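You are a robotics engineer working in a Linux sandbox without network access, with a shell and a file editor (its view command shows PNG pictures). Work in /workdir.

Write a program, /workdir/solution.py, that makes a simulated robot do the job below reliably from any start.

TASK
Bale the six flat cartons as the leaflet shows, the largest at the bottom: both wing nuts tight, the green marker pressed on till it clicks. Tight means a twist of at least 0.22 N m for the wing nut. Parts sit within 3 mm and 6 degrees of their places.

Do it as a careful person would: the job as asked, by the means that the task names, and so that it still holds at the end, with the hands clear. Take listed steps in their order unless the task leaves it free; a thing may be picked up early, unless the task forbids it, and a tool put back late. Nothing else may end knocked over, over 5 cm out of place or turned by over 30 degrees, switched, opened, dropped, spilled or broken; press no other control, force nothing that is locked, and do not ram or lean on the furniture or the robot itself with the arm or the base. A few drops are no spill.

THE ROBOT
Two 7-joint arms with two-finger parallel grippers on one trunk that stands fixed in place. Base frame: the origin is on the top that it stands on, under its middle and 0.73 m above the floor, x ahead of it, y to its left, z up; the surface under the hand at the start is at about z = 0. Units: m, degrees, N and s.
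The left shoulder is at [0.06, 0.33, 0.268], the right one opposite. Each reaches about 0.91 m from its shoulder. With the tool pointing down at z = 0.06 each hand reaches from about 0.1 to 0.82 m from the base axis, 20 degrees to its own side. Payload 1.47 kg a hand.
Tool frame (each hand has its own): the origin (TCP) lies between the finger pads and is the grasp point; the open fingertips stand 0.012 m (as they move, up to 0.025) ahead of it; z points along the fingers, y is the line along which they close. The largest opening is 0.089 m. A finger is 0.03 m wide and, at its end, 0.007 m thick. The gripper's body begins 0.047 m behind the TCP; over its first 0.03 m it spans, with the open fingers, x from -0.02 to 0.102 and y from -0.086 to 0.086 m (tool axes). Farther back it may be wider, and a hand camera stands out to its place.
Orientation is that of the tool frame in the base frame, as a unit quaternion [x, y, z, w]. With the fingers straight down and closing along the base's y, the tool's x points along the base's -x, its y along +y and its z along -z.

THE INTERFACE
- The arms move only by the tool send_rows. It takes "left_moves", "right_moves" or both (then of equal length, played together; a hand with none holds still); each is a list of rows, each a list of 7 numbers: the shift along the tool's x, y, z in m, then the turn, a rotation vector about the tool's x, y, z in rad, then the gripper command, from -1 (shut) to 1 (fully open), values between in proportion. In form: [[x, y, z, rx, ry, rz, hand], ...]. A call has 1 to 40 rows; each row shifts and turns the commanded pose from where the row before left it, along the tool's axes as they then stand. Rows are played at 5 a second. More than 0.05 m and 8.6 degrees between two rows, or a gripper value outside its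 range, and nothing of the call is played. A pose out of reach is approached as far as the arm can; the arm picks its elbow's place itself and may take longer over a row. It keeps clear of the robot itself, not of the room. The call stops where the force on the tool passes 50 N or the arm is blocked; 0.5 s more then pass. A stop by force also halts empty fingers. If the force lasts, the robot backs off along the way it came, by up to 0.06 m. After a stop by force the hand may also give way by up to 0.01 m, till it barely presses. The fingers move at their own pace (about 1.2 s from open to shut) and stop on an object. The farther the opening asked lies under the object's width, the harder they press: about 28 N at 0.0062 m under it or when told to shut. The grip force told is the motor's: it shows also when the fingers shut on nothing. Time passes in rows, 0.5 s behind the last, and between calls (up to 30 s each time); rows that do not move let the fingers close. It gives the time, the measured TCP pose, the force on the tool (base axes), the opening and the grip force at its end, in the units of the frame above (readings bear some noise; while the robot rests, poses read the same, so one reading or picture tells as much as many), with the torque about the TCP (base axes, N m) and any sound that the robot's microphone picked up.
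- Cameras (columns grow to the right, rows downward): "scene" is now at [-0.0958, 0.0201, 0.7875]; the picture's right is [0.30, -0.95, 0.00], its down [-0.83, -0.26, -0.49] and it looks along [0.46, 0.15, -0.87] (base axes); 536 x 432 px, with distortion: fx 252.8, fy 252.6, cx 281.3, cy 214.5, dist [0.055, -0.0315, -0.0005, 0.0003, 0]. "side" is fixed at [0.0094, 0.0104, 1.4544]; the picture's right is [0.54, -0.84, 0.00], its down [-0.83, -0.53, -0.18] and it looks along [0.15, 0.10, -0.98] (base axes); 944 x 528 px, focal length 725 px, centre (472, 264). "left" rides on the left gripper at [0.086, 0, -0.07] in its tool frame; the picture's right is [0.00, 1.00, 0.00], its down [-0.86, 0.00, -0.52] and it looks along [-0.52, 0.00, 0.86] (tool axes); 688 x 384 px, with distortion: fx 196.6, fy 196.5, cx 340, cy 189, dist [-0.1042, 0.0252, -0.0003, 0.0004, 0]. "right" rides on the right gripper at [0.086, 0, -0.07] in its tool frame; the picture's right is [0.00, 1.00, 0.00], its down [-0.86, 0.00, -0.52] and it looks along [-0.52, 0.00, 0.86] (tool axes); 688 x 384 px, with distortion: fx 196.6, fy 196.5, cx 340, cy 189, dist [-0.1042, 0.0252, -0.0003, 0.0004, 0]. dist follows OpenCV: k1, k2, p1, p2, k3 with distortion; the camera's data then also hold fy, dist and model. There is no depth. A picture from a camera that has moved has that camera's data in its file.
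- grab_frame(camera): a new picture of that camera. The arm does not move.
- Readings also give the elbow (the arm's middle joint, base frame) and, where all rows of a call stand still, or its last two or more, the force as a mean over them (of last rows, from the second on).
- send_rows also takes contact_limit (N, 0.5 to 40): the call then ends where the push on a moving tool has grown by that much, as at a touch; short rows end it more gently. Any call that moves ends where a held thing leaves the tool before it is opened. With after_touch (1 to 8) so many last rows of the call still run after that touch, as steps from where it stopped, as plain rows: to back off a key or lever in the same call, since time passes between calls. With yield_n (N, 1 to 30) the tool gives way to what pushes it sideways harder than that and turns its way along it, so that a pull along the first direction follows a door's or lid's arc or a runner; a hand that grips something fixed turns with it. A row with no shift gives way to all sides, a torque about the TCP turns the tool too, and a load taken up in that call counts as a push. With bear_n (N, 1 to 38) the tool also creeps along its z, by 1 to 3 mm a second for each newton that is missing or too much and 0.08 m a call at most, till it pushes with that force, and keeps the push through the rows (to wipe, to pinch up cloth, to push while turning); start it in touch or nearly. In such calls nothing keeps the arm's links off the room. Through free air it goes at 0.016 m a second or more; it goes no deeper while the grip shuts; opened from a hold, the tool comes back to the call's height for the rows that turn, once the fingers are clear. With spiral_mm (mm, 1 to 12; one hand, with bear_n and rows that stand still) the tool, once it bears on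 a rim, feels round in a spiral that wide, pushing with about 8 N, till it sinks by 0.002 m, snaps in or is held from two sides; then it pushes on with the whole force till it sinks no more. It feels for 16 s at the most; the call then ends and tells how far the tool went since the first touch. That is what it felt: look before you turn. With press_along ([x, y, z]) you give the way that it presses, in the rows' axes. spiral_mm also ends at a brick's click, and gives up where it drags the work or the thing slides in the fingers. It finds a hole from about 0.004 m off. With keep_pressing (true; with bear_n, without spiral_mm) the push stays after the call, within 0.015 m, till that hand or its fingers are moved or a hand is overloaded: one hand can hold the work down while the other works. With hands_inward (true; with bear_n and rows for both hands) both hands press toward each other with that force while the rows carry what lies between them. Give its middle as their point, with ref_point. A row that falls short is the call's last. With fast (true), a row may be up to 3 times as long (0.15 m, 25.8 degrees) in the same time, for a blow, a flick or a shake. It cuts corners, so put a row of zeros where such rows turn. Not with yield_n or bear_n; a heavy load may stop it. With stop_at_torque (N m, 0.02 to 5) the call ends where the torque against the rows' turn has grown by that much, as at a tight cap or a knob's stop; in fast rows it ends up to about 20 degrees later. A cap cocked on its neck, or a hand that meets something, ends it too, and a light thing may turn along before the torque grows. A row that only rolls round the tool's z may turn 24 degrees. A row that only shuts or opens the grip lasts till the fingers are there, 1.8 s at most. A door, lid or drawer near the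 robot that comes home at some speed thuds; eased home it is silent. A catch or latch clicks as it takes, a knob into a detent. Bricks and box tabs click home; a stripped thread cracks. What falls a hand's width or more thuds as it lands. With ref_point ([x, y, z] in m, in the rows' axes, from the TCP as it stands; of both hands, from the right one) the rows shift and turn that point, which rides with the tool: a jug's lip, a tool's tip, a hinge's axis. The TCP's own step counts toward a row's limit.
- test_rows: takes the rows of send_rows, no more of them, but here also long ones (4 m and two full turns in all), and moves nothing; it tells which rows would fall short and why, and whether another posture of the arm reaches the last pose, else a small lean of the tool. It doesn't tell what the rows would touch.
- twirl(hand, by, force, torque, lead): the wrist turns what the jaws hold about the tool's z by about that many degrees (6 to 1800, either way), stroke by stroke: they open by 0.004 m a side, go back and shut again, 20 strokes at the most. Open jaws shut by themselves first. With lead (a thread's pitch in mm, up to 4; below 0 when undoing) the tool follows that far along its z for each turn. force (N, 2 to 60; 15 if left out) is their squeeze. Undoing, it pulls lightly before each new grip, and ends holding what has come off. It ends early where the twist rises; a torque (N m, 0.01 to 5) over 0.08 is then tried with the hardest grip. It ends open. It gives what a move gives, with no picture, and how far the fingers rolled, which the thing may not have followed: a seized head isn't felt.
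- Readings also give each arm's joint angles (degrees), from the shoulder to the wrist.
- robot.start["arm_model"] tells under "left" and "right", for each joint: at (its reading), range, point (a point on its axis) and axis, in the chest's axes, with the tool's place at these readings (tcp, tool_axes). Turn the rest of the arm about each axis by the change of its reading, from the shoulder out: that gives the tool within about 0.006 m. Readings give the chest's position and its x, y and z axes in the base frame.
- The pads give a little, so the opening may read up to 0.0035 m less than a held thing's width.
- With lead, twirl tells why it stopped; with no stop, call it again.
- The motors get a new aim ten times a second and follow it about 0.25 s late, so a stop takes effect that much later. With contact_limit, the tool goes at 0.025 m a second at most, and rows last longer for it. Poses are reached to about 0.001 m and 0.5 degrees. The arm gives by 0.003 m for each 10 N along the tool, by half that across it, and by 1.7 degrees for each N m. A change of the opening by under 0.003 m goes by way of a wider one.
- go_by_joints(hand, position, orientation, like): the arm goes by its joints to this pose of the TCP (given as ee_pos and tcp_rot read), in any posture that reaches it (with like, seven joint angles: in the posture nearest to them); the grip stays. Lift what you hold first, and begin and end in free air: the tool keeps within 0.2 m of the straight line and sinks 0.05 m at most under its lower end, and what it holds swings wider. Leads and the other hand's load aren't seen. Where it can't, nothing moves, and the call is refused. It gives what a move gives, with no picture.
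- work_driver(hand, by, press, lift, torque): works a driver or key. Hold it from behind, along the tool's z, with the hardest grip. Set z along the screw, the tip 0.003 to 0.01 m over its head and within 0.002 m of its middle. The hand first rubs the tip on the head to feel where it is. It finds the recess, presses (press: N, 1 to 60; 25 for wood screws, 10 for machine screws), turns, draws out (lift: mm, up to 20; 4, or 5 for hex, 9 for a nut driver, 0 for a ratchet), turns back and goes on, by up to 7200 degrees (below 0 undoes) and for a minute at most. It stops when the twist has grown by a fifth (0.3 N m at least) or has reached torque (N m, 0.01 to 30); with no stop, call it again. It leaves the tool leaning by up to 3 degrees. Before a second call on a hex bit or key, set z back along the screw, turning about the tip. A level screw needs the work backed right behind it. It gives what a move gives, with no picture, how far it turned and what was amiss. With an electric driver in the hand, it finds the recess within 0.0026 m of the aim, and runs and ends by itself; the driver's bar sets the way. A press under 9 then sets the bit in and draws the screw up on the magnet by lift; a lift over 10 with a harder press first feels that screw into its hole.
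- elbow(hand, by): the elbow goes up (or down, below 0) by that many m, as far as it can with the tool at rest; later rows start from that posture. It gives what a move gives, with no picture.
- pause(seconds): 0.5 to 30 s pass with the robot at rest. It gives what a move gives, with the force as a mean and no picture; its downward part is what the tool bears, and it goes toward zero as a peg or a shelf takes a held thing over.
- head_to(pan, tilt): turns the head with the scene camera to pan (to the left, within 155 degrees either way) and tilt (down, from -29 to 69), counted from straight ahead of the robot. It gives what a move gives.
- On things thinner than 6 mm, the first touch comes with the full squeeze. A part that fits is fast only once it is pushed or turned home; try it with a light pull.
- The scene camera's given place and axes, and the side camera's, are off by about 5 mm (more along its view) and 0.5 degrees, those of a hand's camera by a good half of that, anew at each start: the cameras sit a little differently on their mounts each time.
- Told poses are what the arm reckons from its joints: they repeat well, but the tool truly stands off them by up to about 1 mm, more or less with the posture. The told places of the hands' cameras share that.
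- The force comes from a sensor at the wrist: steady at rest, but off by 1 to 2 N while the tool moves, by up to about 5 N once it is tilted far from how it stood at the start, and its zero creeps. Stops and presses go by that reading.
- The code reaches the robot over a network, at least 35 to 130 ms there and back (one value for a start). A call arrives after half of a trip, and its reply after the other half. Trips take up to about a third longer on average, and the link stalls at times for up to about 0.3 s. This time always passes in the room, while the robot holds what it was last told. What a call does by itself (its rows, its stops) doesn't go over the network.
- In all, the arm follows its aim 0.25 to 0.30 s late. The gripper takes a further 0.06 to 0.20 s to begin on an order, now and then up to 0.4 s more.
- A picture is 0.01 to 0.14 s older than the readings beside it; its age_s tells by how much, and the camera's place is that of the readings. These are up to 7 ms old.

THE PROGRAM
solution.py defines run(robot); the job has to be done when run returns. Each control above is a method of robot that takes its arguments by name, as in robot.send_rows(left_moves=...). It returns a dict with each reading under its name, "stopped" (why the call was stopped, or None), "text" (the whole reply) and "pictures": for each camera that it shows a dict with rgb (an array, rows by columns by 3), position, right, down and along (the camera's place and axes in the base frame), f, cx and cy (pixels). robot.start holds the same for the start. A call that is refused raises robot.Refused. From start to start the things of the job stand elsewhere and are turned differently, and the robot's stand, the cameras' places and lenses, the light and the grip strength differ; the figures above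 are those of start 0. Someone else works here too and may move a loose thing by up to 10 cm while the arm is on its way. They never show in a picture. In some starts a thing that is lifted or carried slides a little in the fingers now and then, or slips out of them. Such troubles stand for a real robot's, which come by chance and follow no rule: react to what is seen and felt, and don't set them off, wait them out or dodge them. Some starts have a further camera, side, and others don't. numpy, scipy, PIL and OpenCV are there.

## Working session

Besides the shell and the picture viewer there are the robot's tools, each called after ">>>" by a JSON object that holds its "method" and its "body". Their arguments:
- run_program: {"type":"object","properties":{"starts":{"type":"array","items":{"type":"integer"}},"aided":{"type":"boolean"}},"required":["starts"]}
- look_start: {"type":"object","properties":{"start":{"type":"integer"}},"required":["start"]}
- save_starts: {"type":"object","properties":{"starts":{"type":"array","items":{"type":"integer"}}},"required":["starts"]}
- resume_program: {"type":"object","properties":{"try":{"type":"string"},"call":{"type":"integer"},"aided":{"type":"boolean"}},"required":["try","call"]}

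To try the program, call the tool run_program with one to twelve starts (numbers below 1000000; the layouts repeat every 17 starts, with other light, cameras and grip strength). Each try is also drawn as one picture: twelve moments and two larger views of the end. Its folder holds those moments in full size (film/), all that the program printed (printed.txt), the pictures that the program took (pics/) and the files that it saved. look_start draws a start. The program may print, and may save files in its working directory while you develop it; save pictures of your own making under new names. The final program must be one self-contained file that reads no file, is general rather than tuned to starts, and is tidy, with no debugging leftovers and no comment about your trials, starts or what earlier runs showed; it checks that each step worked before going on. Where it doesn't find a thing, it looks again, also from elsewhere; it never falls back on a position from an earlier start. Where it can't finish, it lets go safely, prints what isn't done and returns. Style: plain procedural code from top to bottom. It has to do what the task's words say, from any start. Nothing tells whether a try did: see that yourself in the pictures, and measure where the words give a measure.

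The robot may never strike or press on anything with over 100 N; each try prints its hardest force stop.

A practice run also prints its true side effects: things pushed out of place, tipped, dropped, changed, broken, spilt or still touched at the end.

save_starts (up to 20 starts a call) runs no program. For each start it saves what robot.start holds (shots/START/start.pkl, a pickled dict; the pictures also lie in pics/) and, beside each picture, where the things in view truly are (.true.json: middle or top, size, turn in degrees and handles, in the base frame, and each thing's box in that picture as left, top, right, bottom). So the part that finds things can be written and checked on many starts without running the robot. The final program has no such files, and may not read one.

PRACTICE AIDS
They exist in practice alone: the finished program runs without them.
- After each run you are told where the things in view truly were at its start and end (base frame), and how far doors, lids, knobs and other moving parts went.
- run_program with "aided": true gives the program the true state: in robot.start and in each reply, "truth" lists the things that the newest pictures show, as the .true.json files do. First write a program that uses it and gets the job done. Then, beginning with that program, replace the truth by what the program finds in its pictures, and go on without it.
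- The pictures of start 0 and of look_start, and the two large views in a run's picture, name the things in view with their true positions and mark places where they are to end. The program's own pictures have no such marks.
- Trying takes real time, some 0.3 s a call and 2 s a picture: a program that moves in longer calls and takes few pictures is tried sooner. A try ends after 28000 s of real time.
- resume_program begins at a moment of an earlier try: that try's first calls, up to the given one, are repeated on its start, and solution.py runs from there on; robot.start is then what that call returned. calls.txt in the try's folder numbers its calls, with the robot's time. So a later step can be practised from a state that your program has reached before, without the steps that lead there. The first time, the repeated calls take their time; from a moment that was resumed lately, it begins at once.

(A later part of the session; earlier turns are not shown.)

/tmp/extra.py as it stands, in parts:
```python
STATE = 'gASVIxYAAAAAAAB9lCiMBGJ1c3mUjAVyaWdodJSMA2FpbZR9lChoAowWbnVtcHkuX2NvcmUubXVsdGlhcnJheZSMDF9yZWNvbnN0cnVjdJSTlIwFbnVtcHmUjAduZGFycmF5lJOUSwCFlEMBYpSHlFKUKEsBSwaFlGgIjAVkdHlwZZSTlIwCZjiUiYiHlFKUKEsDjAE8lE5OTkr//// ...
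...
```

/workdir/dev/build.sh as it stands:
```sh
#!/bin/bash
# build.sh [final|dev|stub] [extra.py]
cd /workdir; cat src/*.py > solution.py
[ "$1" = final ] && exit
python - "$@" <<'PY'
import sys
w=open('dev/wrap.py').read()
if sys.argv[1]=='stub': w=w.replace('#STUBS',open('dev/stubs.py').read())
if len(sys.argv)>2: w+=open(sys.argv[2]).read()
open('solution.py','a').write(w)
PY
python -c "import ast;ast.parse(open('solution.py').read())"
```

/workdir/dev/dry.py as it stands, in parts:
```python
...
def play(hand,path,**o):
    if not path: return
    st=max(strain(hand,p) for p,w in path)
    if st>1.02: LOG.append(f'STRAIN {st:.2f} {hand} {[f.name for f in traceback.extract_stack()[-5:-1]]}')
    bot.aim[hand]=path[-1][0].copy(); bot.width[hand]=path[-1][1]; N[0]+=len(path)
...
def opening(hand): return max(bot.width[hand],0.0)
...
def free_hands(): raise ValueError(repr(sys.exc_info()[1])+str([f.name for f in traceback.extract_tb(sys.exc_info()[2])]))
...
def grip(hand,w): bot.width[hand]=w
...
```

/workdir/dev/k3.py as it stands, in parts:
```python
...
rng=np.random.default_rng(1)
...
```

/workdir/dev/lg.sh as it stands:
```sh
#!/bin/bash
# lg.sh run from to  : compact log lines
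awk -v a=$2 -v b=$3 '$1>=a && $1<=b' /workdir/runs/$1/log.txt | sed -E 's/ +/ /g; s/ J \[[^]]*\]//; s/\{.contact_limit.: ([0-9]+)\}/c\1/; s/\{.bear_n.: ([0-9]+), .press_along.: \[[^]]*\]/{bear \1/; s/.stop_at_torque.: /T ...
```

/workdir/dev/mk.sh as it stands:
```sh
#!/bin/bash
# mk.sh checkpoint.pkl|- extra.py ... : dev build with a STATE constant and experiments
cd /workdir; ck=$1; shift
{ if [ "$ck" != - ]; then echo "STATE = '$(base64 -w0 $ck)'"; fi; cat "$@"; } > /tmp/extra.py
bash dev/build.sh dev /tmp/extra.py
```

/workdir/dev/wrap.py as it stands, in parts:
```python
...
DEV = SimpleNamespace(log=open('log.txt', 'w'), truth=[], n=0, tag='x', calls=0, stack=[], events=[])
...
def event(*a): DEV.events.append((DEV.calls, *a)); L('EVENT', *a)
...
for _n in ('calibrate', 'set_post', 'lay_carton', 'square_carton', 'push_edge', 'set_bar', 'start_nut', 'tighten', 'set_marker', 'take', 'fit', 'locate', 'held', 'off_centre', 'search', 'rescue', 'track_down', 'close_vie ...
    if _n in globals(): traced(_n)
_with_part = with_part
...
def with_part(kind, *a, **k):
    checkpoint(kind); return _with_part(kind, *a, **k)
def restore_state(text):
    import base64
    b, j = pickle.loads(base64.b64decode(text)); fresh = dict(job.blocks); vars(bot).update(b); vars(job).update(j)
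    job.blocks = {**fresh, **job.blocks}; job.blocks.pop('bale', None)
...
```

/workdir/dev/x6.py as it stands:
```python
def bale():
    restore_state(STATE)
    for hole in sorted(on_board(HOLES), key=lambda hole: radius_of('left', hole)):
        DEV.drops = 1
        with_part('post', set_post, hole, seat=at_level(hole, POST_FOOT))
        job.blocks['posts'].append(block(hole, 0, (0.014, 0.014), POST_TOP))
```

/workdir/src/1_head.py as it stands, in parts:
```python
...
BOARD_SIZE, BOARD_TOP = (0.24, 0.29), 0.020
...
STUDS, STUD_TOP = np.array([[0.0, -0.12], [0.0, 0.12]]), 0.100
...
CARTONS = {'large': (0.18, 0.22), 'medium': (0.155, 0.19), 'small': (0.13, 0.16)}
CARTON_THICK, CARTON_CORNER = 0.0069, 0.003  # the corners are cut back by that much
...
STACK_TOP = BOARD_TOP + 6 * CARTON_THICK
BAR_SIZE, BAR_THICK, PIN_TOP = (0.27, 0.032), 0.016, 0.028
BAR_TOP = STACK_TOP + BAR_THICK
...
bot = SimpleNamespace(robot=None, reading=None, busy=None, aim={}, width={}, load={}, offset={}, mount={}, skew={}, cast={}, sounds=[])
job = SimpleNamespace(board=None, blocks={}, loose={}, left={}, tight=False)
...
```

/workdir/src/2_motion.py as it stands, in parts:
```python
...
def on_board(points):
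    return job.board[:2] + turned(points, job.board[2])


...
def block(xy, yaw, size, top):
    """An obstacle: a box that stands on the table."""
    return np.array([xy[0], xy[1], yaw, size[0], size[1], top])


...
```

```bash
cd /workdir && dev/lg.sh 034_start29 0 120 220
```

```text
 0 123.2 > set_post [0.2133 0.2599]
 0 123.2 > take post
 1 123.2 . r 1 [0.335, 0.2004, 0.33] a [17, 0, 0] w 0.0324 F [0.0, 0.0, -0.3] Mz 0.0 
 3 125.6 . r 12 [0.2223, -0.0623, 0.1332] a [-45, 0, -20] w 0.0324 F [-0.3, -0.1, 0.1] Mz 0.01 
 3 128.7 chose right [ 0.2218 -0.0615 0.063 315. 0. -20. ] 0.032 room 0.0062 strain 0.57
 5 129.7 look 1 take_post
 5 129.7 > locate post [ 0.2218 -0.0615 0. ]
 5 129.7 truth ([0.221, -0.061, 0.043], 90.0, 0) score 0.47 err [ 0. -1.2 -0. ]
 5 129.7 < locate [ 0.221 -0.0622 0. ]
 6 129.7 . r 1 [0.2205, -0.0627, 0.1075] a [-45, 0, -20] w 0.0324 F [-0.1, 0.0, 0.2] Mz 0.01 
 7 130.7 . r 12 c5 [0.2208, -0.0622, 0.0632] a [-45, 0, -20] w 0.0324 F [-0.1, -0.1, 0.1] Mz 0.01 
 8 133.8 . r 1 [0.2208, -0.0625, 0.0631] a [-45, 0, -20] w 0.016 F [-0.1, -0.1, 0.0] Mz 0.01 
 8 135.4 < take ('right', np.float64(0.06327513242729123))
 9 135.4 . r 3 [0.2209, -0.0627, 0.1032] a [-45, 0, -20] w 0.016 F [0.0, 0.0, -0.3] Mz 0.01 
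 9 136.6 > fit right post [0.2133 0.2599] 0.060275132427291225 0.02 0.003
 10 136.6 EVENT release at [0.217, 0.099, 0.104]
 11 136.6 . r 20 [0.215, 0.2169, 0.1055] a [173, 0, -20] w 0.0 F [-0.7, 0.3, -0.1] Mz 0.0 
 11 141.3 ! fit Slipped('it slipped out of the fingers')
 11 141.3 ! set_post Slipped('it slipped out of the fingers')
 11 141.3 > free_hands 
 12 141.3 . r 1 [0.2151, 0.2168, 0.1052] a [173, 0, -20] w 0.01 F [-0.1, 0.2, -0.2] Mz 0.01 
 13 142.5 . r 2 [0.2147, 0.2158, 0.1598] a [173, 0, -20] w 0.01 F [-0.1, -0.1, -0.4] Mz 0.0 
 13 143.5 > rescue post [0.2133 0.2599 0.003 ] False
 13 143.5 > track_down post
 14 143.5 . r 18 [0.351, -0.271, 0.3286] a [-90, 0, 0] w 0.0884 F [-0.1, 0.0, -0.4] Mz -0.01 
 16 149.8 look 2 track_down_post
 17 149.8 . r 8 [0.3502, -0.0688, 0.3294] a [-90, 0, 0] w 0.0884 F [0.0, 0.1, 0.0] Mz 0.0 
 19 153.1 look 3 track_down_post
 20 153.1 . r 8 [0.3498, 0.1303, 0.3296] a [-90, 0, 0] w 0.0884 F [-0.2, -0.4, -0.1] Mz 0.01 
 22 156.4 look 4 track_down_post
 23 156.4 . r 23 [0.2403, -0.5704, 0.3279] a [159, 0, 0] w 0.0884 F [-0.1, 0.2, 0.2] Mz 0.0 
 24 161.7 . l 30 [0.3496, 0.2195, 0.3303] a [90, 0, 0] w 0.0888 F [-0.1, 0.3, 0.1] Mz 0.01 
 26 169.4 look 5 track_down_post
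 27 169.4 . l 8 [0.349, 0.4411, 0.3298] a [90, 0, 0] w 0.0888 F [-0.4, 0.0, 0.2] Mz 0.01 
 29 172.7 look 6 track_down_post
 29 172.7 pose_of post near [0.222 0.094 0.03 ] -> [0.2196 0.121 0.0372] tilt 111 axis -88 xyaw 0 share 0.38 truth ([0.217, 0.122, 0.028], 9.0, 90) [ 2.6 -1. 9.2] 0.8s
 29 172.7 pose_of post near [0.214 0.142 0.03 ] -> [0.2176 0.1212 0.0314] tilt 104 axis -86 xyaw -2 share 0.37 truth ([0.217, 0.122, 0.028], 9.0, 90) [ 0.6 -0.8 3.4] 0.8s
 29 172.7 pose_of post near [0.118 0.608 0.01 ] -> [0.129 0.5934 0.0338] tilt 136 axis 133 xyaw -122 share 0.07 truth ([0.217, 0.122, 0.028], 9.0, 90) [-88. 471.4 5.8] 0.7s
 29 172.7 pose_of post near [0.16 0.678 0.01 ] -> [0.1512 0.6882 0.139 ] tilt 137 axis 19 xyaw 86 share 0.00 truth ([0.217, 0.122, 0.028], 9.0, 90) [-65.8 566.2 111. ] 0.7s
 29 172.7 pose_of post near [0.452 0.676 0.01 ] -> [ 0.4655 0.7028 -0.0339] tilt 132 axis 74 xyaw -48 share 0.03 truth ([0.217, 0.122, 0.028], 9.0, 90) [248.5 580.8 -61.9] 0.7s
 29 172.7 pose_of post near [0.18 0.544 0.01 ] -> [0.1482 0.5735 0.0645] tilt 43 axis -47 xyaw 44 share 0.07 truth ([0.217, 0.122, 0.028], 9.0, 90) [-68.8 451.5 36.5] 0.7s
 29 172.7 > close_views post [0.2196 0.121 0.0372]
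 31 172.7 . l 13 [0.2189, 0.1206, 0.1515] a [17, 0, 0] w 0.0888 F [0.0, 0.3, 0.2] Mz 0.01 
 31 180.8 chose left [ 0.2196 0.121 0.1522 17.3653 0. 0. ] 0.0888 room 0.0742 strain 0.74
 33 181.9 look 7 close_views_post
 35 181.9 . l 16 [0.2192, 0.1204, 0.1513] a [128, 0, 0] w 0.0888 F [0.0, 0.2, 0.2] Mz 0.01 
 35 185.8 chose left [ 0.2196 0.121 0.1522 127.3653 0. 0. ] 0.0888 room 0.0809 strain 0.74
 37 186.9 look 8 close_views_post
 39 186.9 . l 16 [0.2194, 0.1206, 0.1513] a [-123, 0, 0] w 0.0888 F [-0.1, 0.2, 0.1] Mz 0.0 
 39 190.8 chose left [ 0.2196 0.121 0.1522 237.3653 0. 0. ] 0.0888 room 0.0612 strain 0.74
 41 191.9 look 9 close_views_post
 41 191.9 < close_views [namespace(hand='left', place=array([ 0.2193, 0.1209, 0.1517, 17.2485, -0.2781, -0.3054]), opening=0.0888, position=array([0.1366, 0.096 , 0.2205]), right=array([-0.2959, 0.9551, -0.004 ]), down=a
 41 191.9 pose_of post near [0.22 0.121 0.037] -> [0.2161 0.1217 0.0275] tilt 91 axis 99 xyaw -171 share 0.40 truth ([0.217, 0.122, 0.028], 9.0, 90) [-0.9 -0.3 -0.5] 0.6s
 41 191.9 < track_down (array([0.2161, 0.1217, 0.0275]), array([[-0.9762, 0.1489, -0.158 ],
 41 191.9 > stand_up post [0.2161 0.1217 0.0275]
 42 191.9 . l 1 [0.2193, 0.1207, 0.1517] a [-123, 0, 0] w 0.0308 F [-0.3, 0.1, 0.2] Mz 0.01 
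 44 194.7 . l 20 [0.2146, 0.1099, 0.1122] a [101, -7, -30] w 0.0308 F [-0.1, 0.0, 0.3] Mz 0.01 
 44 199.3 chose left [ 0.2148 0.1098 0.0519 100.8239 -6.5308 -29.8769] 0.03 room 0.0008 strain 0.52
 45 199.3 . l 1 [0.2143, 0.1099, 0.087] a [101, -6, -30] w 0.0308 F [0.0, 0.1, 0.1] Mz 0.02 
 46 200.1 . l 9 c4 [0.2145, 0.1099, 0.052] a [101, -6, -30] w 0.0308 F [-0.3, 0.2, 0.3] Mz 0.0 
 47 202.5 . l 1 [0.2145, 0.1102, 0.052] a [101, -6, -30] w 0.016 F [-0.3, -0.1, 0.3] Mz -0.01 
 48 203.8 . l 6 [0.2148, 0.1103, 0.1115] a [101, -6, -30] w 0.016 F [-0.1, 0.2, -0.4] Mz 0.01 
 48 205.6 > set_down left (0, np.float64(59.43105174113765))
 50 205.6 . l 22 [0.4867, -0.1619, 0.084] a [-150, 0, 60] w 0.016 F [0.2, 0.1, 0.3] Mz 0.0 
 50 211.9 chose left [ 0.485 -0.1623 0.0527 210. 0. 59.4311] 0.034 room 0.0433 strain 0.77
 51 211.9 . l 13 c2 [0.4851, -0.1622, 0.0514] a [-150, 0, 59] w 0.016 F [0.2, -0.1, 0.7] Mz -0.01 row 10 (left hand): TOUCH by as much as 
 52 214.4 . l 1 [0.4851, -0.1622, 0.0514] a [-150, 0, 59] w 0.0336 F [0.0, 0.1, 0.5] Mz 0.0 
 53 215.7 . l 2 [0.4851, -0.162, 0.1015] a [-150, 0, 59] w 0.0336 F [-0.1, 0.3, 0.3] Mz -0.03 
 54 216.7 . l 1 [0.4845, -0.1623, 0.1389] a [-150, 0, 59] w 0.0336 F [0.3, 0.2, 0.0] Mz 0.0 
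 54 217.5 < set_down [ 0.5059 -0.1496 0.041 ]
 54 217.5 < stand_up [ 0.5059 -0.1496 0.041 ]
 54 217.5 > track_down post [ 0.5059 -0.1496 0.041 ]
 54 217.5 > close_views post [ 0.5059 -0.1496 0.041 ]
 56 217.5 . l 28 [0.5057, -0.1495, 0.1565] a [23, 0, 0] w 0.0888 F [-0.3, 0.4, 0.1] Mz 0.02 
 57 224.6 . l 0 elbow [0.5055, -0.1495, 0.1564] a [23, 0, 0] w 0.0888 F [-0.3, 0.2, 0.1] Mz 0.0 
 57 226.2 chose left [ 0.5059 -0.1496 0.156 22.913 0. 0. ] 0.0888 room 0.1226 strain 0.80
 59 227.2 look 10 close_views_post
 61 227.2 . l 16 [0.5056, -0.1495, 0.156] a [133, 0, 0] w 0.0888 F [-0.2, 0.3, 0.2] Mz 0.01 
 61 231.2 chose left [ 0.5059 -0.1496 0.156 132.913 0. 0. ] 0.0888 room 0.1016 strain 0.80
 63 232.3 look 11 close_views_post
 65 232.3 . l 16 [0.5053, -0.1498, 0.1561] a [-117, 0, 0] w 0.0888 F [-0.3, 0.2, 0.0] Mz 0.0 
 65 236.2 chose left [ 0.5059 -0.1496 0.156 242.913 0. 0. ] 0.0888 room 0.0794 strain 0.80
 67 237.3 look 12 close_views_post
 67 237.3 < close_views [namespace(hand='left', place=array([ 0.5054, -0.1495, 0.1561, 22.8446, 0.135 , 0.0896]), opening=0.0888, position=array([ 0.4265, -0.1826, 0.2256]), right=array([-0.3883, 0.9216, 0.0008]), down=a
 67 237.3 pose_of post near [ 0.506 -0.15 0.041] -> [ 0.5055 -0.1501 0.0387] tilt 1 axis 23 xyaw 169 share 0.45 truth ([0.506, -0.15, 0.04], 101.0, 180) [-0.5 -0.1 -1.3] 0.6s
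 67 237.3 < track_down (array([ 0.5055, -0.1501, 0.0387]), array([[-0.9803, -0.1973, 0.0085],
 67 237.3 < rescue False
 67 237.3 > set_post [0.2133 0.2599]
 67 237.3 > take post
 68 237.3 . l 1 [0.5053, -0.1498, 0.1561] a [-117, 0, 0] w 0.032 F [-0.3, 0.1, 0.0] Mz 0.0 
 70 240.3 . l 12 [0.5048, -0.1495, 0.1333] a [-180, 0, 20] w 0.032 F [-0.1, 0.2, 0.3] Mz 0.0 
 70 243.4 chose left [ 0.5055 -0.1501 0.063 180. 0. 20. ] 0.032 room 0.0348 strain 0.56
 72 244.4 look 13 take_post
 72 244.4 > locate post [ 0.5055 -0.1501 0. ]
 72 244.4 truth ([0.506, -0.15, 0.04], 101.0, 180) score 0.44 err [ 1.5 -0.6 0. ]
 72 244.4 < locate [ 0.5075 -0.1506 0. ]
 73 244.4 . l 1 [0.5083, -0.1507, 0.108] a [-180, 0, 20] w 0.032 F [0.0, 0.1, 0.3] Mz -0.01 
 74 245.6 . l 12 c5 [0.5078, -0.1508, 0.0638] a [-180, 0, 20] w 0.032 F [0.0, 0.3, 0.0] Mz -0.01 
 75 248.6 . l 1 [0.5077, -0.1507, 0.0636] a [-180, 0, 20] w 0.0156 F [0.0, 0.4, 0.0] Mz 0.0 
 75 250.2 < take ('left', np.float64(0.06377513242729121))
 76 250.2 . l 3 [0.5071, -0.1502, 0.104] a [-180, 0, 20] w 0.0156 F [0.0, 0.4, -0.2] Mz -0.02 
 76 251.4 > fit left post [0.2133 0.2599] 0.06077513242729121 0.02 0.003
 78 251.4 . l 27 [0.2137, 0.2612, 0.1047] a [30, 0, 19] w 0.0156 F [-0.2, 0.2, -0.3] Mz 0.02 
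 79 257.8 . l 0 elbow [0.214, 0.2607, 0.1045] a [30, 0, 20] w 0.0156 F [-0.3, 0.2, -0.2] Mz 0.03 
 79 259.4 chose left [ 0.2133 0.2599 0.1058 30. 0.015 19.7729] 0.0156 room 0.0137 strain 0.89
 81 260.4 look 14 fit_leftpost
 81 260.4 > held post 0.06077513242729121
 81 260.4 truth held ([0.216, 0.262, 0.081], -49.0, 180) [ 2.3818 0.1309 -2.8 ] -78.9
 81 260.4 < held 0.0008091883399615646
 82 260.4 . l 1 [0.2132, 0.26, 0.0876] a [30, 0, 19] w 0.0156 F [-0.3, 0.3, -0.3] Mz 0.03 
 83 261.4 . l 8 c3 [0.2124, 0.2596, 0.0828] a [30, 0, 19] w 0.0156 F [-0.2, 0.3, -0.4] Mz 0.03 row 4 (left hand): TOUCH by as much as w 
 85 263.7 look 15 fit_leftpost
 85 263.7 > held post 0.06277513242729123
 85 263.7 truth held ([0.215, 0.261, 0.059], -49.0, 180) [ 2.5053 -0.0603 -1. ] -79.0
 85 263.7 < held 0.0011875319409941974
 86 263.7 . l 5 {bear 8, 'spiral_mm': 4} [0.2116, 0.2596, 0.0667] a [30, 0, 20] w 0.0156 F [-0.3, 0.1, 0.9] Mz 0.03 row 5 (left hand): it sank and bears again, or is held from two 
 87 266.9 . l 1 [0.2116, 0.2596, 0.0667] a [30, 0, 20] w 0.0336 F [-0.3, 0.2, 0.0] Mz 0.03 
 88 268.1 . l 2 [0.2115, 0.2598, 0.1164] a [30, 0, 20] w 0.0336 F [-0.2, 0.2, 0.1] Mz 0.02 
 90 270.2 look 16 set_post_
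 90 270.2 > locate post [0.2133 0.2599 0. ]
 90 270.2 truth ([0.213, 0.26, 0.043], -49.0, 180) score 0.49 err [-0.7 0.4 0. ]
 90 270.2 < locate [0.2123 0.2604 0. ]
 90 270.2 > set_post [0.2135 0.1399]
 90 270.2 > take post
 92 270.2 . l 12 [0.2693, -0.0624, 0.1314] a [75, 0, 0] w 0.0316 F [-0.3, 0.4, 0.1] Mz 0.01 
 92 274.1 chose left [ 0.2695 -0.0622 0.06 75. 0. 0. ] 0.032 room 0.0135 strain 0.59
 94 275.2 look 17 take_post
 94 275.2 > locate post [ 0.2695 -0.0622 0. ]
 94 275.2 truth ([0.269, -0.061, 0.043], 90.0, 0) score 0.58 err [-1. 0. -0.]
 94 275.2 < locate [ 0.268 -0.061 0. ]
 95 275.2 . l 1 [0.2685, -0.061, 0.1054] a [75, 0, 0] w 0.0316 F [-0.2, 0.5, 0.0] Mz 0.01 
 96 276.1 . l 12 c5 [0.2684, -0.0606, 0.0597] a [75, 0, 0] w 0.0316 F [-0.1, 0.2, 0.3] Mz 0.01 
 97 279.1 . l 1 [0.2684, -0.0606, 0.0597] a [75, 0, 0] w 0.016 F [-0.1, 0.3, 0.2] Mz 0.0 
 97 280.6 < take ('left', np.float64(0.05967513242729123))
 98 280.6 . l 3 [0.2686, -0.0607, 0.0995] a [75, 0, 0] w 0.016 F [-0.2, 0.3, -0.7] Mz 0.0 
 98 281.8 > fit left post [0.2135 0.1399] 0.056675132427291226 0.02 0.003
 99 281.8 EVENT release at [0.232, 0.073, 0.101]
 100 281.8 . l 25 [0.2136, 0.1398, 0.1017] a [-105, 0, 0] w 0.0156 F [-0.5, 0.2, 0.1] Mz 0.0 
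 100 287.6 ! fit Refused('row 1 steps farther than a row can; nothing moved')
 100 287.6 ! set_post Refused('row 1 steps farther than a row can; nothing moved')
 100 287.6 > free_hands 
 101 287.6 . l 4 [0.2136, 0.1402, 0.142] a [-105, 0, 0] w 0.0156 F [-0.4, 0.4, -0.3] Mz 0.0 
 101 289.1 > set_down left [-0.0048 0.3827]
 103 289.1 . l 20 [0.4173, -0.1795, 0.0999] a [120, 0, 0] w 0.0156 F [-0.3, 0.2, -0.3] Mz 0.01 
 104 295.3 . l 0 elbow [0.4171, -0.1794, 0.1001] a [120, 0, 0] w 0.0156 F [-0.3, 0.2, -0.4] Mz 0.0 
 104 296.7 chose left [ 0.4159 -0.1796 0.0701 120. -0.0048 0.3827] 0.0336 room 0.0666 strain 0.62
 105 296.7 . l 13 c2 [0.4169, -0.1794, 0.0817] a [120, 0, 0] w 0.0156 F [0.1, 0.0, 0.4] Mz 0.01 row 7 (left hand): TOUCH by as much as w 
 106 298.6 . l 1 [0.4169, -0.1794, 0.0816] a [120, 0, 0] w 0.0336 F [-0.1, 0.4, -0.1] Mz 0.0 
 107 299.8 . l 2 [0.4165, -0.1791, 0.1311] a [120, 0, 0] w 0.0336 F [-0.2, 0.4, -0.5] Mz 0.01 
 108 300.9 . l 1 [0.4165, -0.1792, 0.1403] a [120, 0, 0] w 0.0336 F [0.0, 0.0, 0.1] Mz 0.0 
 108 301.6 < set_down [ 0.416 -0.1798 0.0471]
 109 301.6 . l 1 [0.4165, -0.1792, 0.1401] a [120, 0, 0] w 0.0436 F [-0.2, 0.2, 0.2] Mz 0.0 
 110 302.7 . l 1 [0.4168, -0.179, 0.16] a [120, 0, 0] w 0.0436 F [0.0, 0.1, 0.1] Mz 0.0 
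 110 303.5 < free_hands [ 0.416 -0.1798 0.0471]
 111 303.5 . l 24 [0.2388, 0.5696, 0.3318] a [-132, 0, 0] w 0.0436 F [-0.2, 0.3, 0.1] Mz 0.0 
```

```bash
cd /workdir && cat > dev/inject.py <<'E'

# ---- dev: let a part go on the way, to practise getting it back
DEV.drops = 0; DEV.rng = np.random.default_rng(int(time.time()))
_follow = follow
def follow(hand, spots, width):
    if spots is not None and hand in bot.load and DEV.drops > 0 and any(s.startswith('fit') for s in DEV.stack):
        DEV.drops -= 1; k = int(DEV.rng.integers(0, max(len(spots) - 2, 1))); w = opening(hand) + 0.014
        event('release at', spots[min(k + 2, len(spots) - 1)][:3].round(3).tolist())
        spots = spots + spots[-1:] * 12
        load = bot.load.pop(hand)
        play(hand, [(p, w if k <= i < k + 5 else 0) for i, p in enumerate(spots[:k + 12])])
        bot.load[hand] = load; grip(hand, 0); spots = spots[k + 11:]
    return _follow(hand, spots, width)
E
sed -i "s/^for _n in ('calibrate', \(.*\)$/for _n in ('calibrate', \1/; s/    if _n in globals(): traced(_n)/    if _n in globals(): traced(_n, _n not in ('close_views', 'track_down'))/" dev/wrap.py
bash dev/mk.sh runs/033_start29/ck/0070_post.pkl dev/inject.py dev/x6.py
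```

```text
(no output)
```

>>> {"method": "resume_program", "body": {"try": "033_start29", "call": 70, "aided": true}}

```text
start 29: the program ran to its end; ended at 717 s after 363 calls; force stops 0; side effects: none; picture: runs/035_start29/film.png
truly, at the start (base frame, m): guide post middle [0.221, -0.061, 0.043], turned 90.0 degrees; guide post middle [0.269, -0.061, 0.043], turned 90.0 degrees; guide post middle [0.221, -0.109, 0.043], turned 90.0 degrees; guide post middle [0.269, -0.109, 0.043], turned 90.0 degrees; large flat carton middle [0.315, 0.572, 0.098], turned 0.0 degrees; large flat carton middle [0.315, 0.504, 0.098], turned 0.0 degrees; medium flat carton middle [0.315, 0.542, 0.086], turned 0.0 degrees; medium flat carton middle [0.315, 0.44, 0.086], turned 0.0 degrees; small flat carton middle [0.315, 0.474, 0.073], turned 0.0 degrees; small flat carton middle [0.315, 0.406, 0.073], turned 0.0 degrees; press bar middle [0.108, 0.113, 0.014], turned -96.0 degrees; wing nut middle [0.404, -0.077, 0.012], turned 10.0 degrees; wing nut middle [0.302, -0.18, 0.012], turned 45.0 degrees; bale marker middle [0.602, -0.091, 0.009], turned 88.0 degrees; leaflet middle [0.601, 0.224, 0.133], turned -90.0 degrees
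truly, at the end (base frame, m): guide post middle [0.213, 0.26, 0.043], turned -112.0 degrees; guide post middle [0.417, 0.14, 0.043], turned 109.0 degrees; guide post middle [0.417, 0.261, 0.043], turned 23.0 degrees; guide post middle [0.213, 0.14, 0.043], turned -14.0 degrees; large flat carton middle [0.315, 0.572, 0.098], turned 0.0 degrees; large flat carton middle [0.315, 0.504, 0.098], turned 0.0 degrees; medium flat carton middle [0.315, 0.542, 0.086], turned 0.0 degrees; medium flat carton middle [0.315, 0.44, 0.086], turned 0.0 degrees; small flat carton middle [0.315, 0.474, 0.073], turned 0.0 degrees; small flat carton middle [0.315, 0.406, 0.073], turned 0.0 degrees; press bar middle [0.108, 0.113, 0.014], turned -96.0 degrees; wing nut middle [0.404, -0.077, 0.012], turned 10.0 degrees; wing nut middle [0.302, -0.18, 0.012], turned 45.0 degrees; bale marker middle [0.602, -0.091, 0.009], turned 88.0 degrees; green return box left side middle [0.22, -0.582, 0.002], turned to -0.0 degrees (shut 90.0, open 0.0); green return box left back ear middle [0.22, -0.494, 0.002], turned to 0.0 degrees (shut 90.0, open 0.0)
truly, parts that move: green return box lid flap turns from 90 (shut) to 0 (open) degrees: -0 at the start, -0 to -0 on the way, -0 at the end; green return box lid turns from 90 (shut) to 0 (open) degrees: -0 at the start, -0 to -0 on the way, -0 at the end; green return box left lid wing turns from 90 (shut) to 0 (open) degrees: 0 at the start, 0 to 0 on the way, 0 at the end; green return box left side turns from 90 (shut) to 0 (open) degrees: -0 at the start, -0 to -0 on the way, -0 at the end; green return box left back ear turns from 90 (shut) to 0 (open) degrees: 0 at the start, 0 to 0 on the way, 0 at the end; green return box right lid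 wing turns from 90 (shut) to 0 (open) degrees: 0 at the start, 0 to 0 on the way, 0 at the end; green return box left front ear turns from 90 (shut) to 0 (open) degrees: -0 at the start, -0 to -0 on the way, -0 at the end
Trying again: it slipped out of the fingers.
Trying again: it slipped out of the fingers.
Trying again: it slipped out of the fingers.
Trying again: it slipped out of the fingers.
The bale is done.
calls 363 cpu 43 events [(10, 'release at', [0.219, -0.018, 0.103]), (102, 'release at', [0.241, 0.04, 0.102]), (192, 'release at', [0.417, 0.26, 0.16]), (281, 'release at', [0.442, -0.121, 0.131])]
```

```bash
cd /workdir && cat > dev/rs.sh <<'E'
#!/bin/bash
# rs.sh run : short log of the rescues
grep -E "EVENT|pose_of|> stand_up|< set_down|> set_down|< rescue|^ *[0-9]+ +[0-9.]+ +! |SHORT|chose.*" /workdir/runs/$1/log.txt | awk '/chose/{if(su){print; su=0}; next} /stand_up|> set_down/{su=1} /pose_of/{if($0 ~ /share (-|0\.0)/) next} {print}' | sed -E 's/ +/ /g; s/near \[[^]]*\] //; s/np.float64//' | cut -c1-${2:-170}
E
chmod +x dev/rs.sh; dev/rs.sh 035_start29
```

```text
 10 136.5 EVENT release at [0.219, -0.018, 0.103]
 12 140.6 ! fit Slipped('it slipped out of the fingers')
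 12 140.6 ! set_post Slipped('it slipped out of the fingers')
 30 171.1 pose_of post -> [ 0.2193 -0.0124 0.0343] tilt 91 axis 85 xyaw 176 share 0.36 truth ([0.215, -0.013, 0.022], -27.0, 112) [ 4.3 0.6 12.3] 0.8s
 30 171.1 pose_of post -> [ 0.2237 -0.0099 0.044 ] tilt 131 axis 103 xyaw -77 share 0.36 truth ([0.215, -0.013, 0.022], -27.0, 112) [ 8.7 3.1 22. ] 0.8s
 42 191.0 pose_of post -> [ 0.2146 -0.0133 0.0212] tilt 112 axis 93 xyaw -98 share 0.46 truth ([0.215, -0.013, 0.022], -27.0, 112) [-0.4 -0.3 -0.8] 0.6s
 42 191.0 > stand_up post [ 0.2146 -0.0133 0.0212]
 45 199.4 chose left [ 0.2114 -0.0369 0.0502 96.8005 -10.0155 -0. ] 0.03 room 0.0013 strain 0.69
 49 205.9 > set_down left (0, (67.53218506033427))
 51 212.2 chose left [ 0.4283 -0.1854 0.0737 195. 0. 67.5322] 0.034 room 0.0262 strain 0.81
 55 217.7 < set_down [ 0.446 -0.1797 0.041 ]
 68 237.2 pose_of post -> [ 0.4435 -0.1818 0.0388] tilt 179 axis 146 xyaw -92 share 0.46 truth ([0.444, -0.182, 0.04], 38.0, 180) [-0.5 0.2 -1.2] 0.6s
 68 237.2 < rescue False
 102 281.8 EVENT release at [0.241, 0.04, 0.102]
 104 286.1 ! fit Slipped('it slipped out of the fingers')
 104 286.1 ! set_post Slipped('it slipped out of the fingers')
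 123 319.7 pose_of post -> [0.2187 0.0074 0.0046] tilt 90 axis -35 xyaw 55 share 0.44 truth ([0.219, 0.008, 0.008], 55.0, 90) [-0.3 -0.6 -3.4] 0.7s
 123 319.7 pose_of post -> [0.2191 0.0073 0.0059] tilt 90 axis 145 xyaw -125 share 0.44 truth ([0.219, 0.008, 0.008], 55.0, 90) [ 0.1 -0.7 -2.1] 0.8s
 135 339.2 pose_of post -> [0.2196 0.0082 0.0072] tilt 90 axis 145 xyaw -125 share 0.51 truth ([0.219, 0.008, 0.008], 55.0, 90) [ 0.6 0.2 -0.8] 0.6s
 135 339.2 > stand_up post [0.2196 0.0082 0.0072]
 138 345.6 chose left [ 0.2272 -0.0009 0.0318 146.4875 -6.3883 -29.8822] 0.03 room 0.0008 strain 0.51
 142 352.1 > set_down left (0, (60.24697236115214))
 144 357.7 chose left [ 0.4221 -0.1866 0.0524 195. 0. 60.247 ] 0.034 room 0.0170 strain 0.79
 148 363.5 < set_down [ 0.446 -0.1797 0.041 ]
 161 382.6 pose_of post -> [ 0.4454 -0.18 0.0387] tilt 0 axis 22 xyaw 138 share 0.46 truth ([0.446, -0.18, 0.04], 66.0, 180) [-0.6 -0. -1.3] 0.6s
 161 382.6 < rescue False
 192 428.0 EVENT release at [0.417, 0.26, 0.16]
 194 436.6 ! fit Slipped('it slipped out of the fingers')
 194 436.6 ! set_post Slipped('it slipped out of the fingers')
 214 470.0 pose_of post -> [0.4508 0.2179 0.0197] tilt 71 axis 165 xyaw -106 share 0.36 truth ([0.451, 0.218, 0.022], 151.0, 112) [-0.2 -0.1 -2.3] 0.7s
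 214 470.0 pose_of post -> [0.4492 0.2181 0.0234] tilt 112 axis -14 xyaw 73 share 0.38 truth ([0.451, 0.218, 0.022], 151.0, 112) [-1.8 0.1 1.4] 0.7s
 226 488.2 pose_of post -> [0.4502 0.2181 0.0212] tilt 112 axis -14 xyaw 82 share 0.41 truth ([0.451, 0.218, 0.022], 151.0, 112) [-0.8 0.1 -0.8] 0.5s
 226 488.2 > stand_up post [0.4502 0.2181 0.0212]
 230 502.1 chose right [ 0.4285 0.2234 0.0517 -14.0645 0.1154 -15. ] 0.03 room 0.0040 strain 0.72
 234 508.7 > set_down right (0, (52.82241518421689))
 237 519.3 chose right [ 0.4918 -0.0756 0.0732 135. 0. 52.8224] 0.034 room 0.0276 strain 0.83
 241 524.8 < set_down [ 0.5058 -0.0896 0.041 ]
 253 539.9 pose_of post -> [ 0.5046 -0.0902 0.0388] tilt 180 axis -130 xyaw 11 share 0.48 truth ([0.505, -0.09, 0.04], -52.0, 180) [-0.4 -0.2 -1.2] 0.6s
 253 539.9 < rescue False
 281 579.5 EVENT release at [0.442, -0.121, 0.131]
 283 584.0 ! fit Slipped('it slipped out of the fingers')
 283 584.0 ! set_post Slipped('it slipped out of the fingers')
 302 615.9 pose_of post -> [ 0.3835 -0.1084 0.0077] tilt 90 axis 146 xyaw -124 share 0.47 truth ([0.384, -0.108, 0.008], 56.0, 90) [-0.5 -0.4 -0.3] 0.8s
 302 615.9 pose_of post -> [ 0.3841 -0.109 0.0074] tilt 89 axis -34 xyaw 58 share 0.47 truth ([0.384, -0.108, 0.008], 56.0, 90) [ 0.1 -1. -0.6] 0.8s
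 314 635.9 pose_of post -> [ 0.3834 -0.1085 0.0082] tilt 90 axis 146 xyaw -124 share 0.50 truth ([0.384, -0.108, 0.008], 56.0, 90) [-0.6 -0.5 0.2] 0.6s
 314 635.9 > stand_up post [ 0.3834 -0.1085 0.0082]
 319 649.4 chose right [ 0.4025 -0.124 0.0312 147.3302 -4.5612 -29.94 ] 0.03 room 0.0008 strain 0.43
 323 655.7 > set_down right (0, (59.65403558699786))
 325 660.8 chose right [ 0.4341 -0.1601 0.0656 120. 0. 59.654 ] 0.034 room 0.0315 strain 0.91
 329 666.5 < set_down [ 0.446 -0.1797 0.041 ]
 341 681.5 pose_of post -> [ 0.4457 -0.1809 0.0388] tilt 1 axis 30 xyaw -121 share 0.47 truth ([0.446, -0.181, 0.04], 4.0, 0) [-0.3 0.1 -1.2] 0.6s
 341 681.5 < rescue False
```

```bash
cd /workdir && cat > dev/x7.py <<'E'
def half_turn(nut, **options):
    nut.start[2] = 0
    return True
def patch_state():
    restore_state(STATE)
    job.blocks['pile'] = [block(job.board, job.board[2], CARTONS[k], BOARD_TOP + (i + 1) * CARTON_THICK) for i, k in enumerate(['large', 'large', 'medium', 'medium', 'small', 'small'])]
    job.blocks['bar'] = [block(job.board, job.board[2] + 90, BAR_SIZE, BAR_TOP)]
    job.blocks['pin'] = [block(job.board, 0, (0.008, 0.008), STACK_TOP + PIN_TOP)]
def bale():
    patch_state()
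    for kind, step, args, drops in (('nut', start_nut, [on_board(STUDS)[1]], 2), ('marker', set_marker, [], 2)):
        DEV.drops = drops
        try:
            with_part(kind, step, *args)
        except Trouble as e:
            event('GAVE UP', kind, str(e)); free_hands()
E
bash dev/mk.sh runs/033_start29/ck/0445_nut.pkl dev/inject.py dev/x7.py
```

```text
(no output)
```

>>> {"method": "resume_program", "body": {"try": "033_start29", "call": 445, "aided": true}}

```text
start 29: the program ran to its end; ended at 1574 s after 435 calls; force stops 0; side effects: none; picture: runs/036_start29/film.png
truly, at the start (base frame, m): guide post middle [0.221, -0.061, 0.043], turned 90.0 degrees; guide post middle [0.269, -0.061, 0.043], turned 90.0 degrees; guide post middle [0.221, -0.109, 0.043], turned 90.0 degrees; guide post middle [0.269, -0.109, 0.043], turned 90.0 degrees; large flat carton middle [0.315, 0.572, 0.098], turned 0.0 degrees; large flat carton middle [0.315, 0.504, 0.098], turned 0.0 degrees; medium flat carton middle [0.315, 0.542, 0.086], turned 0.0 degrees; medium flat carton middle [0.315, 0.44, 0.086], turned 0.0 degrees; small flat carton middle [0.315, 0.474, 0.073], turned 0.0 degrees; small flat carton middle [0.315, 0.406, 0.073], turned 0.0 degrees; press bar middle [0.108, 0.113, 0.014], turned -96.0 degrees; wing nut middle [0.404, -0.077, 0.012], turned 10.0 degrees; wing nut middle [0.302, -0.18, 0.012], turned 45.0 degrees; bale marker middle [0.602, -0.091, 0.009], turned 88.0 degrees; leaflet middle [0.601, 0.224, 0.133], turned -90.0 degrees
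truly, at the end (base frame, m): guide post middle [0.214, 0.26, 0.043], turned -79.0 degrees; guide post middle [0.214, 0.14, 0.043], turned 146.0 degrees; guide post middle [0.416, 0.14, 0.043], turned -90.0 degrees; guide post middle [0.417, 0.26, 0.043], turned -75.0 degrees; large flat carton middle [0.313, 0.2, 0.023], turned -90.0 degrees; large flat carton middle [0.315, 0.2, 0.03], turned -90.0 degrees; medium flat carton middle [0.314, 0.2, 0.037], turned -90.0 degrees; medium flat carton middle [0.314, 0.2, 0.044], turned -90.0 degrees; small flat carton middle [0.314, 0.201, 0.051], turned -90.0 degrees; small flat carton middle [0.315, 0.201, 0.058], turned -90.0 degrees; press bar middle [0.315, 0.201, 0.075], turned -90.0 degrees; wing nut middle [0.358, 0.079, 0.032], turned -166.0 degrees; wing nut middle [0.302, -0.18, 0.012], turned 45.0 degrees; bale marker middle [0.595, -0.074, 0.009], turned -111.0 degrees; green return box left side middle [0.22, -0.582, 0.002], turned to -0.0 degrees (shut 90.0, open 0.0); green return box left back ear middle [0.22, -0.494, 0.002], turned to 0.0 degrees (shut 90.0, open 0.0)
truly, parts that move: green return box lid flap turns from 90 (shut) to 0 (open) degrees: -0 at the start, -0 to -0 on the way, -0 at the end; green return box lid turns from 90 (shut) to 0 (open) degrees: -0 at the start, -0 to -0 on the way, -0 at the end; green return box left front ear turns from 90 (shut) to 0 (open) degrees: -0 at the start, -0 to -0 on the way, -0 at the end; green return box right lid wing turns from 90 (shut) to 0 (open) degrees: 0 at the start, 0 to 0 on the way, 0 at the end; green return box left side turns from 90 (shut) to 0 (open) degrees: -0 at the start, -0 to -0 on the way, -0 at the end; green return box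 left back ear turns from 90 (shut) to 0 (open) degrees: 0 at the start, 0 to 0 on the way, 0 at the end
Trying again: it slipped out of the fingers.
Trying again: it slipped out of the fingers.
Trying again: no hand can get there.
Trying again: no hand can get there.
Trying again: no hand can get there.
Trying again: no hand can get there.
Trying again: no hand can get there.
Trying again: no hand can get there.
Trying again: no hand can get there.
Trying again: no hand can get there.
Trying again: it slipped out of the fingers.
The bale is done.
calls 435 cpu 56 events [(9, 'release at', [0.374, 0.056, 0.13]), (10, 'fit:rightnut', '', 'heard: thud'), (51, 'release at', [0.367, 0.092, 0.129]), (187, 'GAVE UP', 'nut', 'the wing nut could not be stood up again'), (200, 'release at', [0.53, -0.018, 0.178]), (201, 'fit:rightmarker', '', 'heard: thud'), (432, 'GAVE UP', 'marker', 'the marker could not be stood up again')]
```

```bash
cd /workdir; dev/rs.sh 036_start29 165 | awk '!/pose_of/ || ++n%1==0' | head -90
```

```text
 9 815.5 EVENT release at [0.374, 0.056, 0.13]
 11 820.1 ! fit Slipped('it slipped out of the fingers')
 11 820.1 ! start_nut Slipped('it slipped out of the fingers')
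 29 851.6 pose_of nut -> [ 0.3941 -0.0235 0.0127] tilt 5 axis -88 xyaw -155 share 0.43 truth ([0.393, -0.023, 0.012], 27.0, 0) [ 1.1 -0.5 0.7] 1.0s
 29 851.6 pose_of nut -> [-0.0248 -0.0477 0.0117] tilt 51 axis 43 xyaw -4 share 0.14 truth ([0.302, -0.18, 0.012], 45.0, 0) [-326.8 132.3 -0.3] 0.9s
 41 872.7 pose_of nut -> [ 0.3934 -0.0227 0.0135] tilt 2 axis -111 xyaw 25 share 0.45 truth ([0.393, -0.023, 0.012], 27.0, 0) [0.4 0.3 1.5] 0.7s
 41 872.7 < rescue False
 51 889.4 EVENT release at [0.367, 0.092, 0.129]
 53 896.4 ! fit Slipped('it slipped out of the fingers')
 53 896.4 ! start_nut Slipped('it slipped out of the fingers')
 75 935.3 pose_of nut -> [0.3583 0.0785 0.0349] tilt 6 axis 176 xyaw 13 share 0.45 truth ([0.358, 0.079, 0.032], -166.0, 0) [ 0.3 -0.5 2.9] 1.1s
 75 935.3 pose_of nut -> [ 0.0041 -0.0452 0.0192] tilt 108 axis 114 xyaw -170 share 0.10 truth ([0.302, -0.18, 0.012], 45.0, 0) [-297.9 134.8 7.2] 1.0s
 87 956.9 pose_of nut -> [0.3579 0.0788 0.0322] tilt 4 axis -140 xyaw -164 share 0.39 truth ([0.358, 0.079, 0.032], -166.0, 0) [-0.1 -0.2 0.2] 0.7s
 87 956.9 > stand_up nut [0.3579 0.0788 0.0322]
 87 956.9 ! stand_up Trouble('no hand can get there')
 91 966.2 chose left [ 0.3579 0.0788 0.1472 29.865 0. 0. ] 0.0888 room 0.0437 strain 0.66
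 101 977.2 pose_of nut -> [0.3581 0.0789 0.0326] tilt 6 axis -93 xyaw 17 share 0.38 truth ([0.358, 0.079, 0.032], -166.0, 0) [ 0.1 -0.1 0.6] 0.8s
 101 977.2 > stand_up nut [0.3581 0.0789 0.0326]
 101 977.2 ! stand_up Trouble('no hand can get there')
 105 986.4 chose left [ 0.3581 0.0789 0.1476 29.8901 0. 0. ] 0.0888 room 0.0441 strain 0.66
 115 997.5 pose_of nut -> [0.358 0.0792 0.0328] tilt 5 axis -114 xyaw 17 share 0.38 truth ([0.358, 0.079, 0.032], -166.0, 0) [-0. 0.2 0.8] 0.7s
 115 997.5 > stand_up nut [0.358 0.0792 0.0328]
 115 997.5 ! stand_up Trouble('no hand can get there')
 119 1006.7 chose left [ 0.358 0.0792 0.1478 29.9082 0. 0. ] 0.0888 room 0.0444 strain 0.66
 129 1017.8 pose_of nut -> [0.3583 0.0789 0.0325] tilt 5 axis -74 xyaw -164 share 0.38 truth ([0.358, 0.079, 0.032], -166.0, 0) [ 0.3 -0.1 0.5] 0.7s
 129 1017.8 > stand_up nut [0.3583 0.0789 0.0325]
 129 1017.8 ! stand_up Trouble('no hand can get there')
 133 1027.0 chose left [ 0.3583 0.0789 0.1475 29.9057 0. 0. ] 0.0888 room 0.0440 strain 0.66
 143 1038.0 pose_of nut -> [0.3582 0.0787 0.0324] tilt 1 axis -84 xyaw -163 share 0.38 truth ([0.358, 0.079, 0.032], -166.0, 0) [ 0.2 -0.3 0.4] 0.8s
 143 1038.0 > stand_up nut [0.3582 0.0787 0.0324]
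 143 1038.0 ! stand_up Trouble('no hand can get there')
 147 1047.3 chose left [ 0.3582 0.0787 0.1474 29.8803 0. 0. ] 0.0888 room 0.0439 strain 0.66
 157 1058.4 pose_of nut -> [0.3578 0.0786 0.0332] tilt 2 axis -108 xyaw -163 share 0.37 truth ([0.358, 0.079, 0.032], -166.0, 0) [-0.2 -0.4 1.2] 0.8s
 157 1058.4 > stand_up nut [0.3578 0.0786 0.0332]
 157 1058.4 ! stand_up Trouble('no hand can get there')
 161 1067.7 chose left [ 0.3578 0.0786 0.1482 29.8341 0. 0. ] 0.0888 room 0.0444 strain 0.66
 171 1078.7 pose_of nut -> [0.3583 0.0787 0.0327] tilt 5 axis -116 xyaw -164 share 0.38 truth ([0.358, 0.079, 0.032], -166.0, 0) [ 0.3 -0.3 0.7] 0.7s
 171 1078.7 > stand_up nut [0.3583 0.0787 0.0327]
 171 1078.7 ! stand_up Trouble('no hand can get there')
 175 1087.9 chose left [ 0.3583 0.0787 0.1477 29.8885 0. 0. ] 0.0888 room 0.0441 strain 0.66
 185 1099.0 pose_of nut -> [0.3581 0.0789 0.0327] tilt 6 axis -137 xyaw -165 share 0.37 truth ([0.358, 0.079, 0.032], -166.0, 0) [ 0.1 -0.1 0.7] 0.8s
 185 1099.0 > stand_up nut [0.3581 0.0789 0.0327]
 185 1099.0 ! stand_up Trouble('no hand can get there')
 187 1101.5 ! rescue Trouble('the wing nut could not be stood up again')
 187 1101.5 EVENT GAVE UP nut the wing nut could not be stood up again
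 193 1113.3 chose right [ 0.6025 -0.09 0.029 150. 0. 0. ] 0.042 room 0.0053 strain 0.51
 200 1120.7 EVENT release at [0.53, -0.018, 0.178]
 202 1125.5 ! fit Slipped('it slipped out of the fingers')
 202 1125.5 ! set_marker Slipped('it slipped out of the fingers')
 220 1158.0 pose_of marker -> [ 0.6313 -0.09 0.0097] tilt 174 axis 27 xyaw -48 share 0.56 truth ([0.63, -0.091, 0.009], 128.0, 180) [1.3 1. 0.7] 0.6s
 220 1158.0 pose_of marker -> [ 0.5386 -0.4589 0.0659] tilt 91 axis 106 xyaw -164 share 0.48 truth ([0.63, -0.091, 0.009], 128.0, 180) [ -91.4 -367.9 56.9] 0.6s
 220 1158.0 pose_of marker -> [ 0.4427 -0.3893 0.0041] tilt 14 axis -118 xyaw 8 share 0.23 truth ([0.63, -0.091, 0.009], 128.0, 180) [-187.3 -298.3 -4.9] 0.6s
 220 1158.0 pose_of marker -> [ 0.2213 -0.389 0.0037] tilt 63 axis 76 xyaw 162 share 0.24 truth ([0.63, -0.091, 0.009], 128.0, 180) [-408.7 -298. -5.3] 0.6s
 220 1158.0 pose_of marker -> [ 0.2847 -0.3129 0.0043] tilt 47 axis -94 xyaw 88 share 0.14 truth ([0.63, -0.091, 0.009], 128.0, 180) [-345.3 -221.9 -4.7] 0.6s
 220 1158.0 pose_of marker -> [ 0.3793 -0.3112 0.0036] tilt 65 axis -143 xyaw -38 share 0.15 truth ([0.63, -0.091, 0.009], 128.0, 180) [-250.7 -220.2 -5.4] 0.6s
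 235 1197.7 pose_of marker -> [ 0.6303 -0.0911 0.0095] tilt 178 axis 99 xyaw -29 share 0.63 truth ([0.63, -0.091, 0.009], 128.0, 180) [ 0.3 -0.1 0.5] 0.4s
 235 1197.7 > stand_up marker [ 0.6303 -0.0911 0.0095]
 238 1202.7 chose right [ 0.63 -0.0916 0.0293 -28.616 1.4089 -0. ] 0.042 room 0.0049 strain 0.78
 242 1209.3 > set_down right (0, (60.0))
 244 1214.0 chose right [ 0.6001 -0.1061 0.0275 285. 0. 60. ] 0.044 room 0.0151 strain 0.83
 248 1219.9 < set_down [ 0.5958 -0.0895 0.0176]
 261 1241.1 pose_of marker -> [ 0.5975 -0.0694 0.0102] tilt 179 axis 120 xyaw -97 share 0.62 truth ([0.597, -0.069, 0.009], 76.0, 180) [ 0.5 -0.4 1.2] 0.5s
 261 1241.1 > stand_up marker [ 0.5975 -0.0694 0.0102]
 264 1252.2 chose right [ 0.5972 -0.0686 0.0286 112.4964 0.0716 -15. ] 0.042 room 0.0019 strain 0.56
 268 1258.9 > set_down right (0, (20.0))
 270 1266.1 chose right [ 0.5958 -0.1008 0.031 270. 0. 20. ] 0.0456 room 0.0272 strain 0.58
 274 1272.0 < set_down [ 0.5958 -0.0895 0.0163]
 286 1291.2 pose_of marker -> [ 0.5959 -0.0854 0.0098] tilt 177 axis -97 xyaw -4 share 0.62 truth ([0.595, -0.085, 0.009], -126.0, 180) [ 0.9 -0.4 0.8] 0.4s
 286 1291.2 > stand_up marker [ 0.5959 -0.0854 0.0098]
 289 1300.0 chose right [ 0.596 -0.0842 0.0295 175.719 2.7203 -0. ] 0.042 room 0.0046 strain 0.52
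 293 1306.6 > set_down right (0, (60.0))
 296 1313.6 chose right [ 0.6 -0.1061 0.0275 285. 0. 60. ] 0.0452 room 0.0152 strain 0.83
 300 1319.3 < set_down [ 0.5958 -0.0895 0.0176]
 313 1340.0 pose_of marker -> [ 0.5945 -0.0806 0.0101] tilt 178 axis 165 xyaw 101 share 0.61 truth ([0.594, -0.081, 0.009], -15.0, 180) [0.5 0.4 1.1] 0.4s
 313 1340.0 > stand_up marker [ 0.5945 -0.0806 0.0101]
 316 1348.5 chose right [ 0.5946 -0.081 0.0299 -168.5444 -1.0548 0. ] 0.042 room 0.0057 strain 0.49
 320 1355.1 > set_down right (0, (60.0))
 323 1361.5 chose right [ 0.6003 -0.106 0.0275 285. 0. 60. ] 0.044399999999999995 room 0.0149 strain 0.83
 327 1367.5 < set_down [ 0.5958 -0.0895 0.0176]
 340 1388.2 pose_of marker -> [ 0.5946 -0.0799 0.0103] tilt 177 axis -134 xyaw -19 share 0.62 truth ([0.594, -0.08, 0.009], 74.0, 180) [0.6 0.1 1.3] 0.4s
 340 1388.2 > stand_up marker [ 0.5946 -0.0799 0.0103]
 343 1399.1 chose right [ 0.5956 -0.0798 0.03 100.6963 2.2171 -0. ] 0.042 room 0.0053 strain 0.63
 347 1406.0 > set_down right (0, (60.0))
 349 1414.5 chose right [ 0.6001 -0.1061 0.0275 285. 0. 60. ] 0.044399999999999995 room 0.0152 strain 0.83
 353 1420.2 < set_down [ 0.5958 -0.0895 0.0176]
 366 1441.2 pose_of marker -> [ 0.5953 -0.0787 0.0096] tilt 177 axis -135 xyaw 96 share 0.62 truth ([0.595, -0.078, 0.009], -106.0, 180) [ 0.3 -0.7 0.6] 0.4s
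 366 1441.2 > stand_up marker [ 0.5953 -0.0787 0.0096]
 369 1450.1 chose right [ 0.596 -0.0777 0.0285 -173.7535 2.0541 14.9937] 0.042 room 0.0008 strain 0.78
 373 1456.5 > set_down right (0, (65.0))
 376 1463.0 chose right [ 0.5956 -0.1035 0.0302 270. 0. 65. ] 0.0456 room 0.0681 strain 0.86
```

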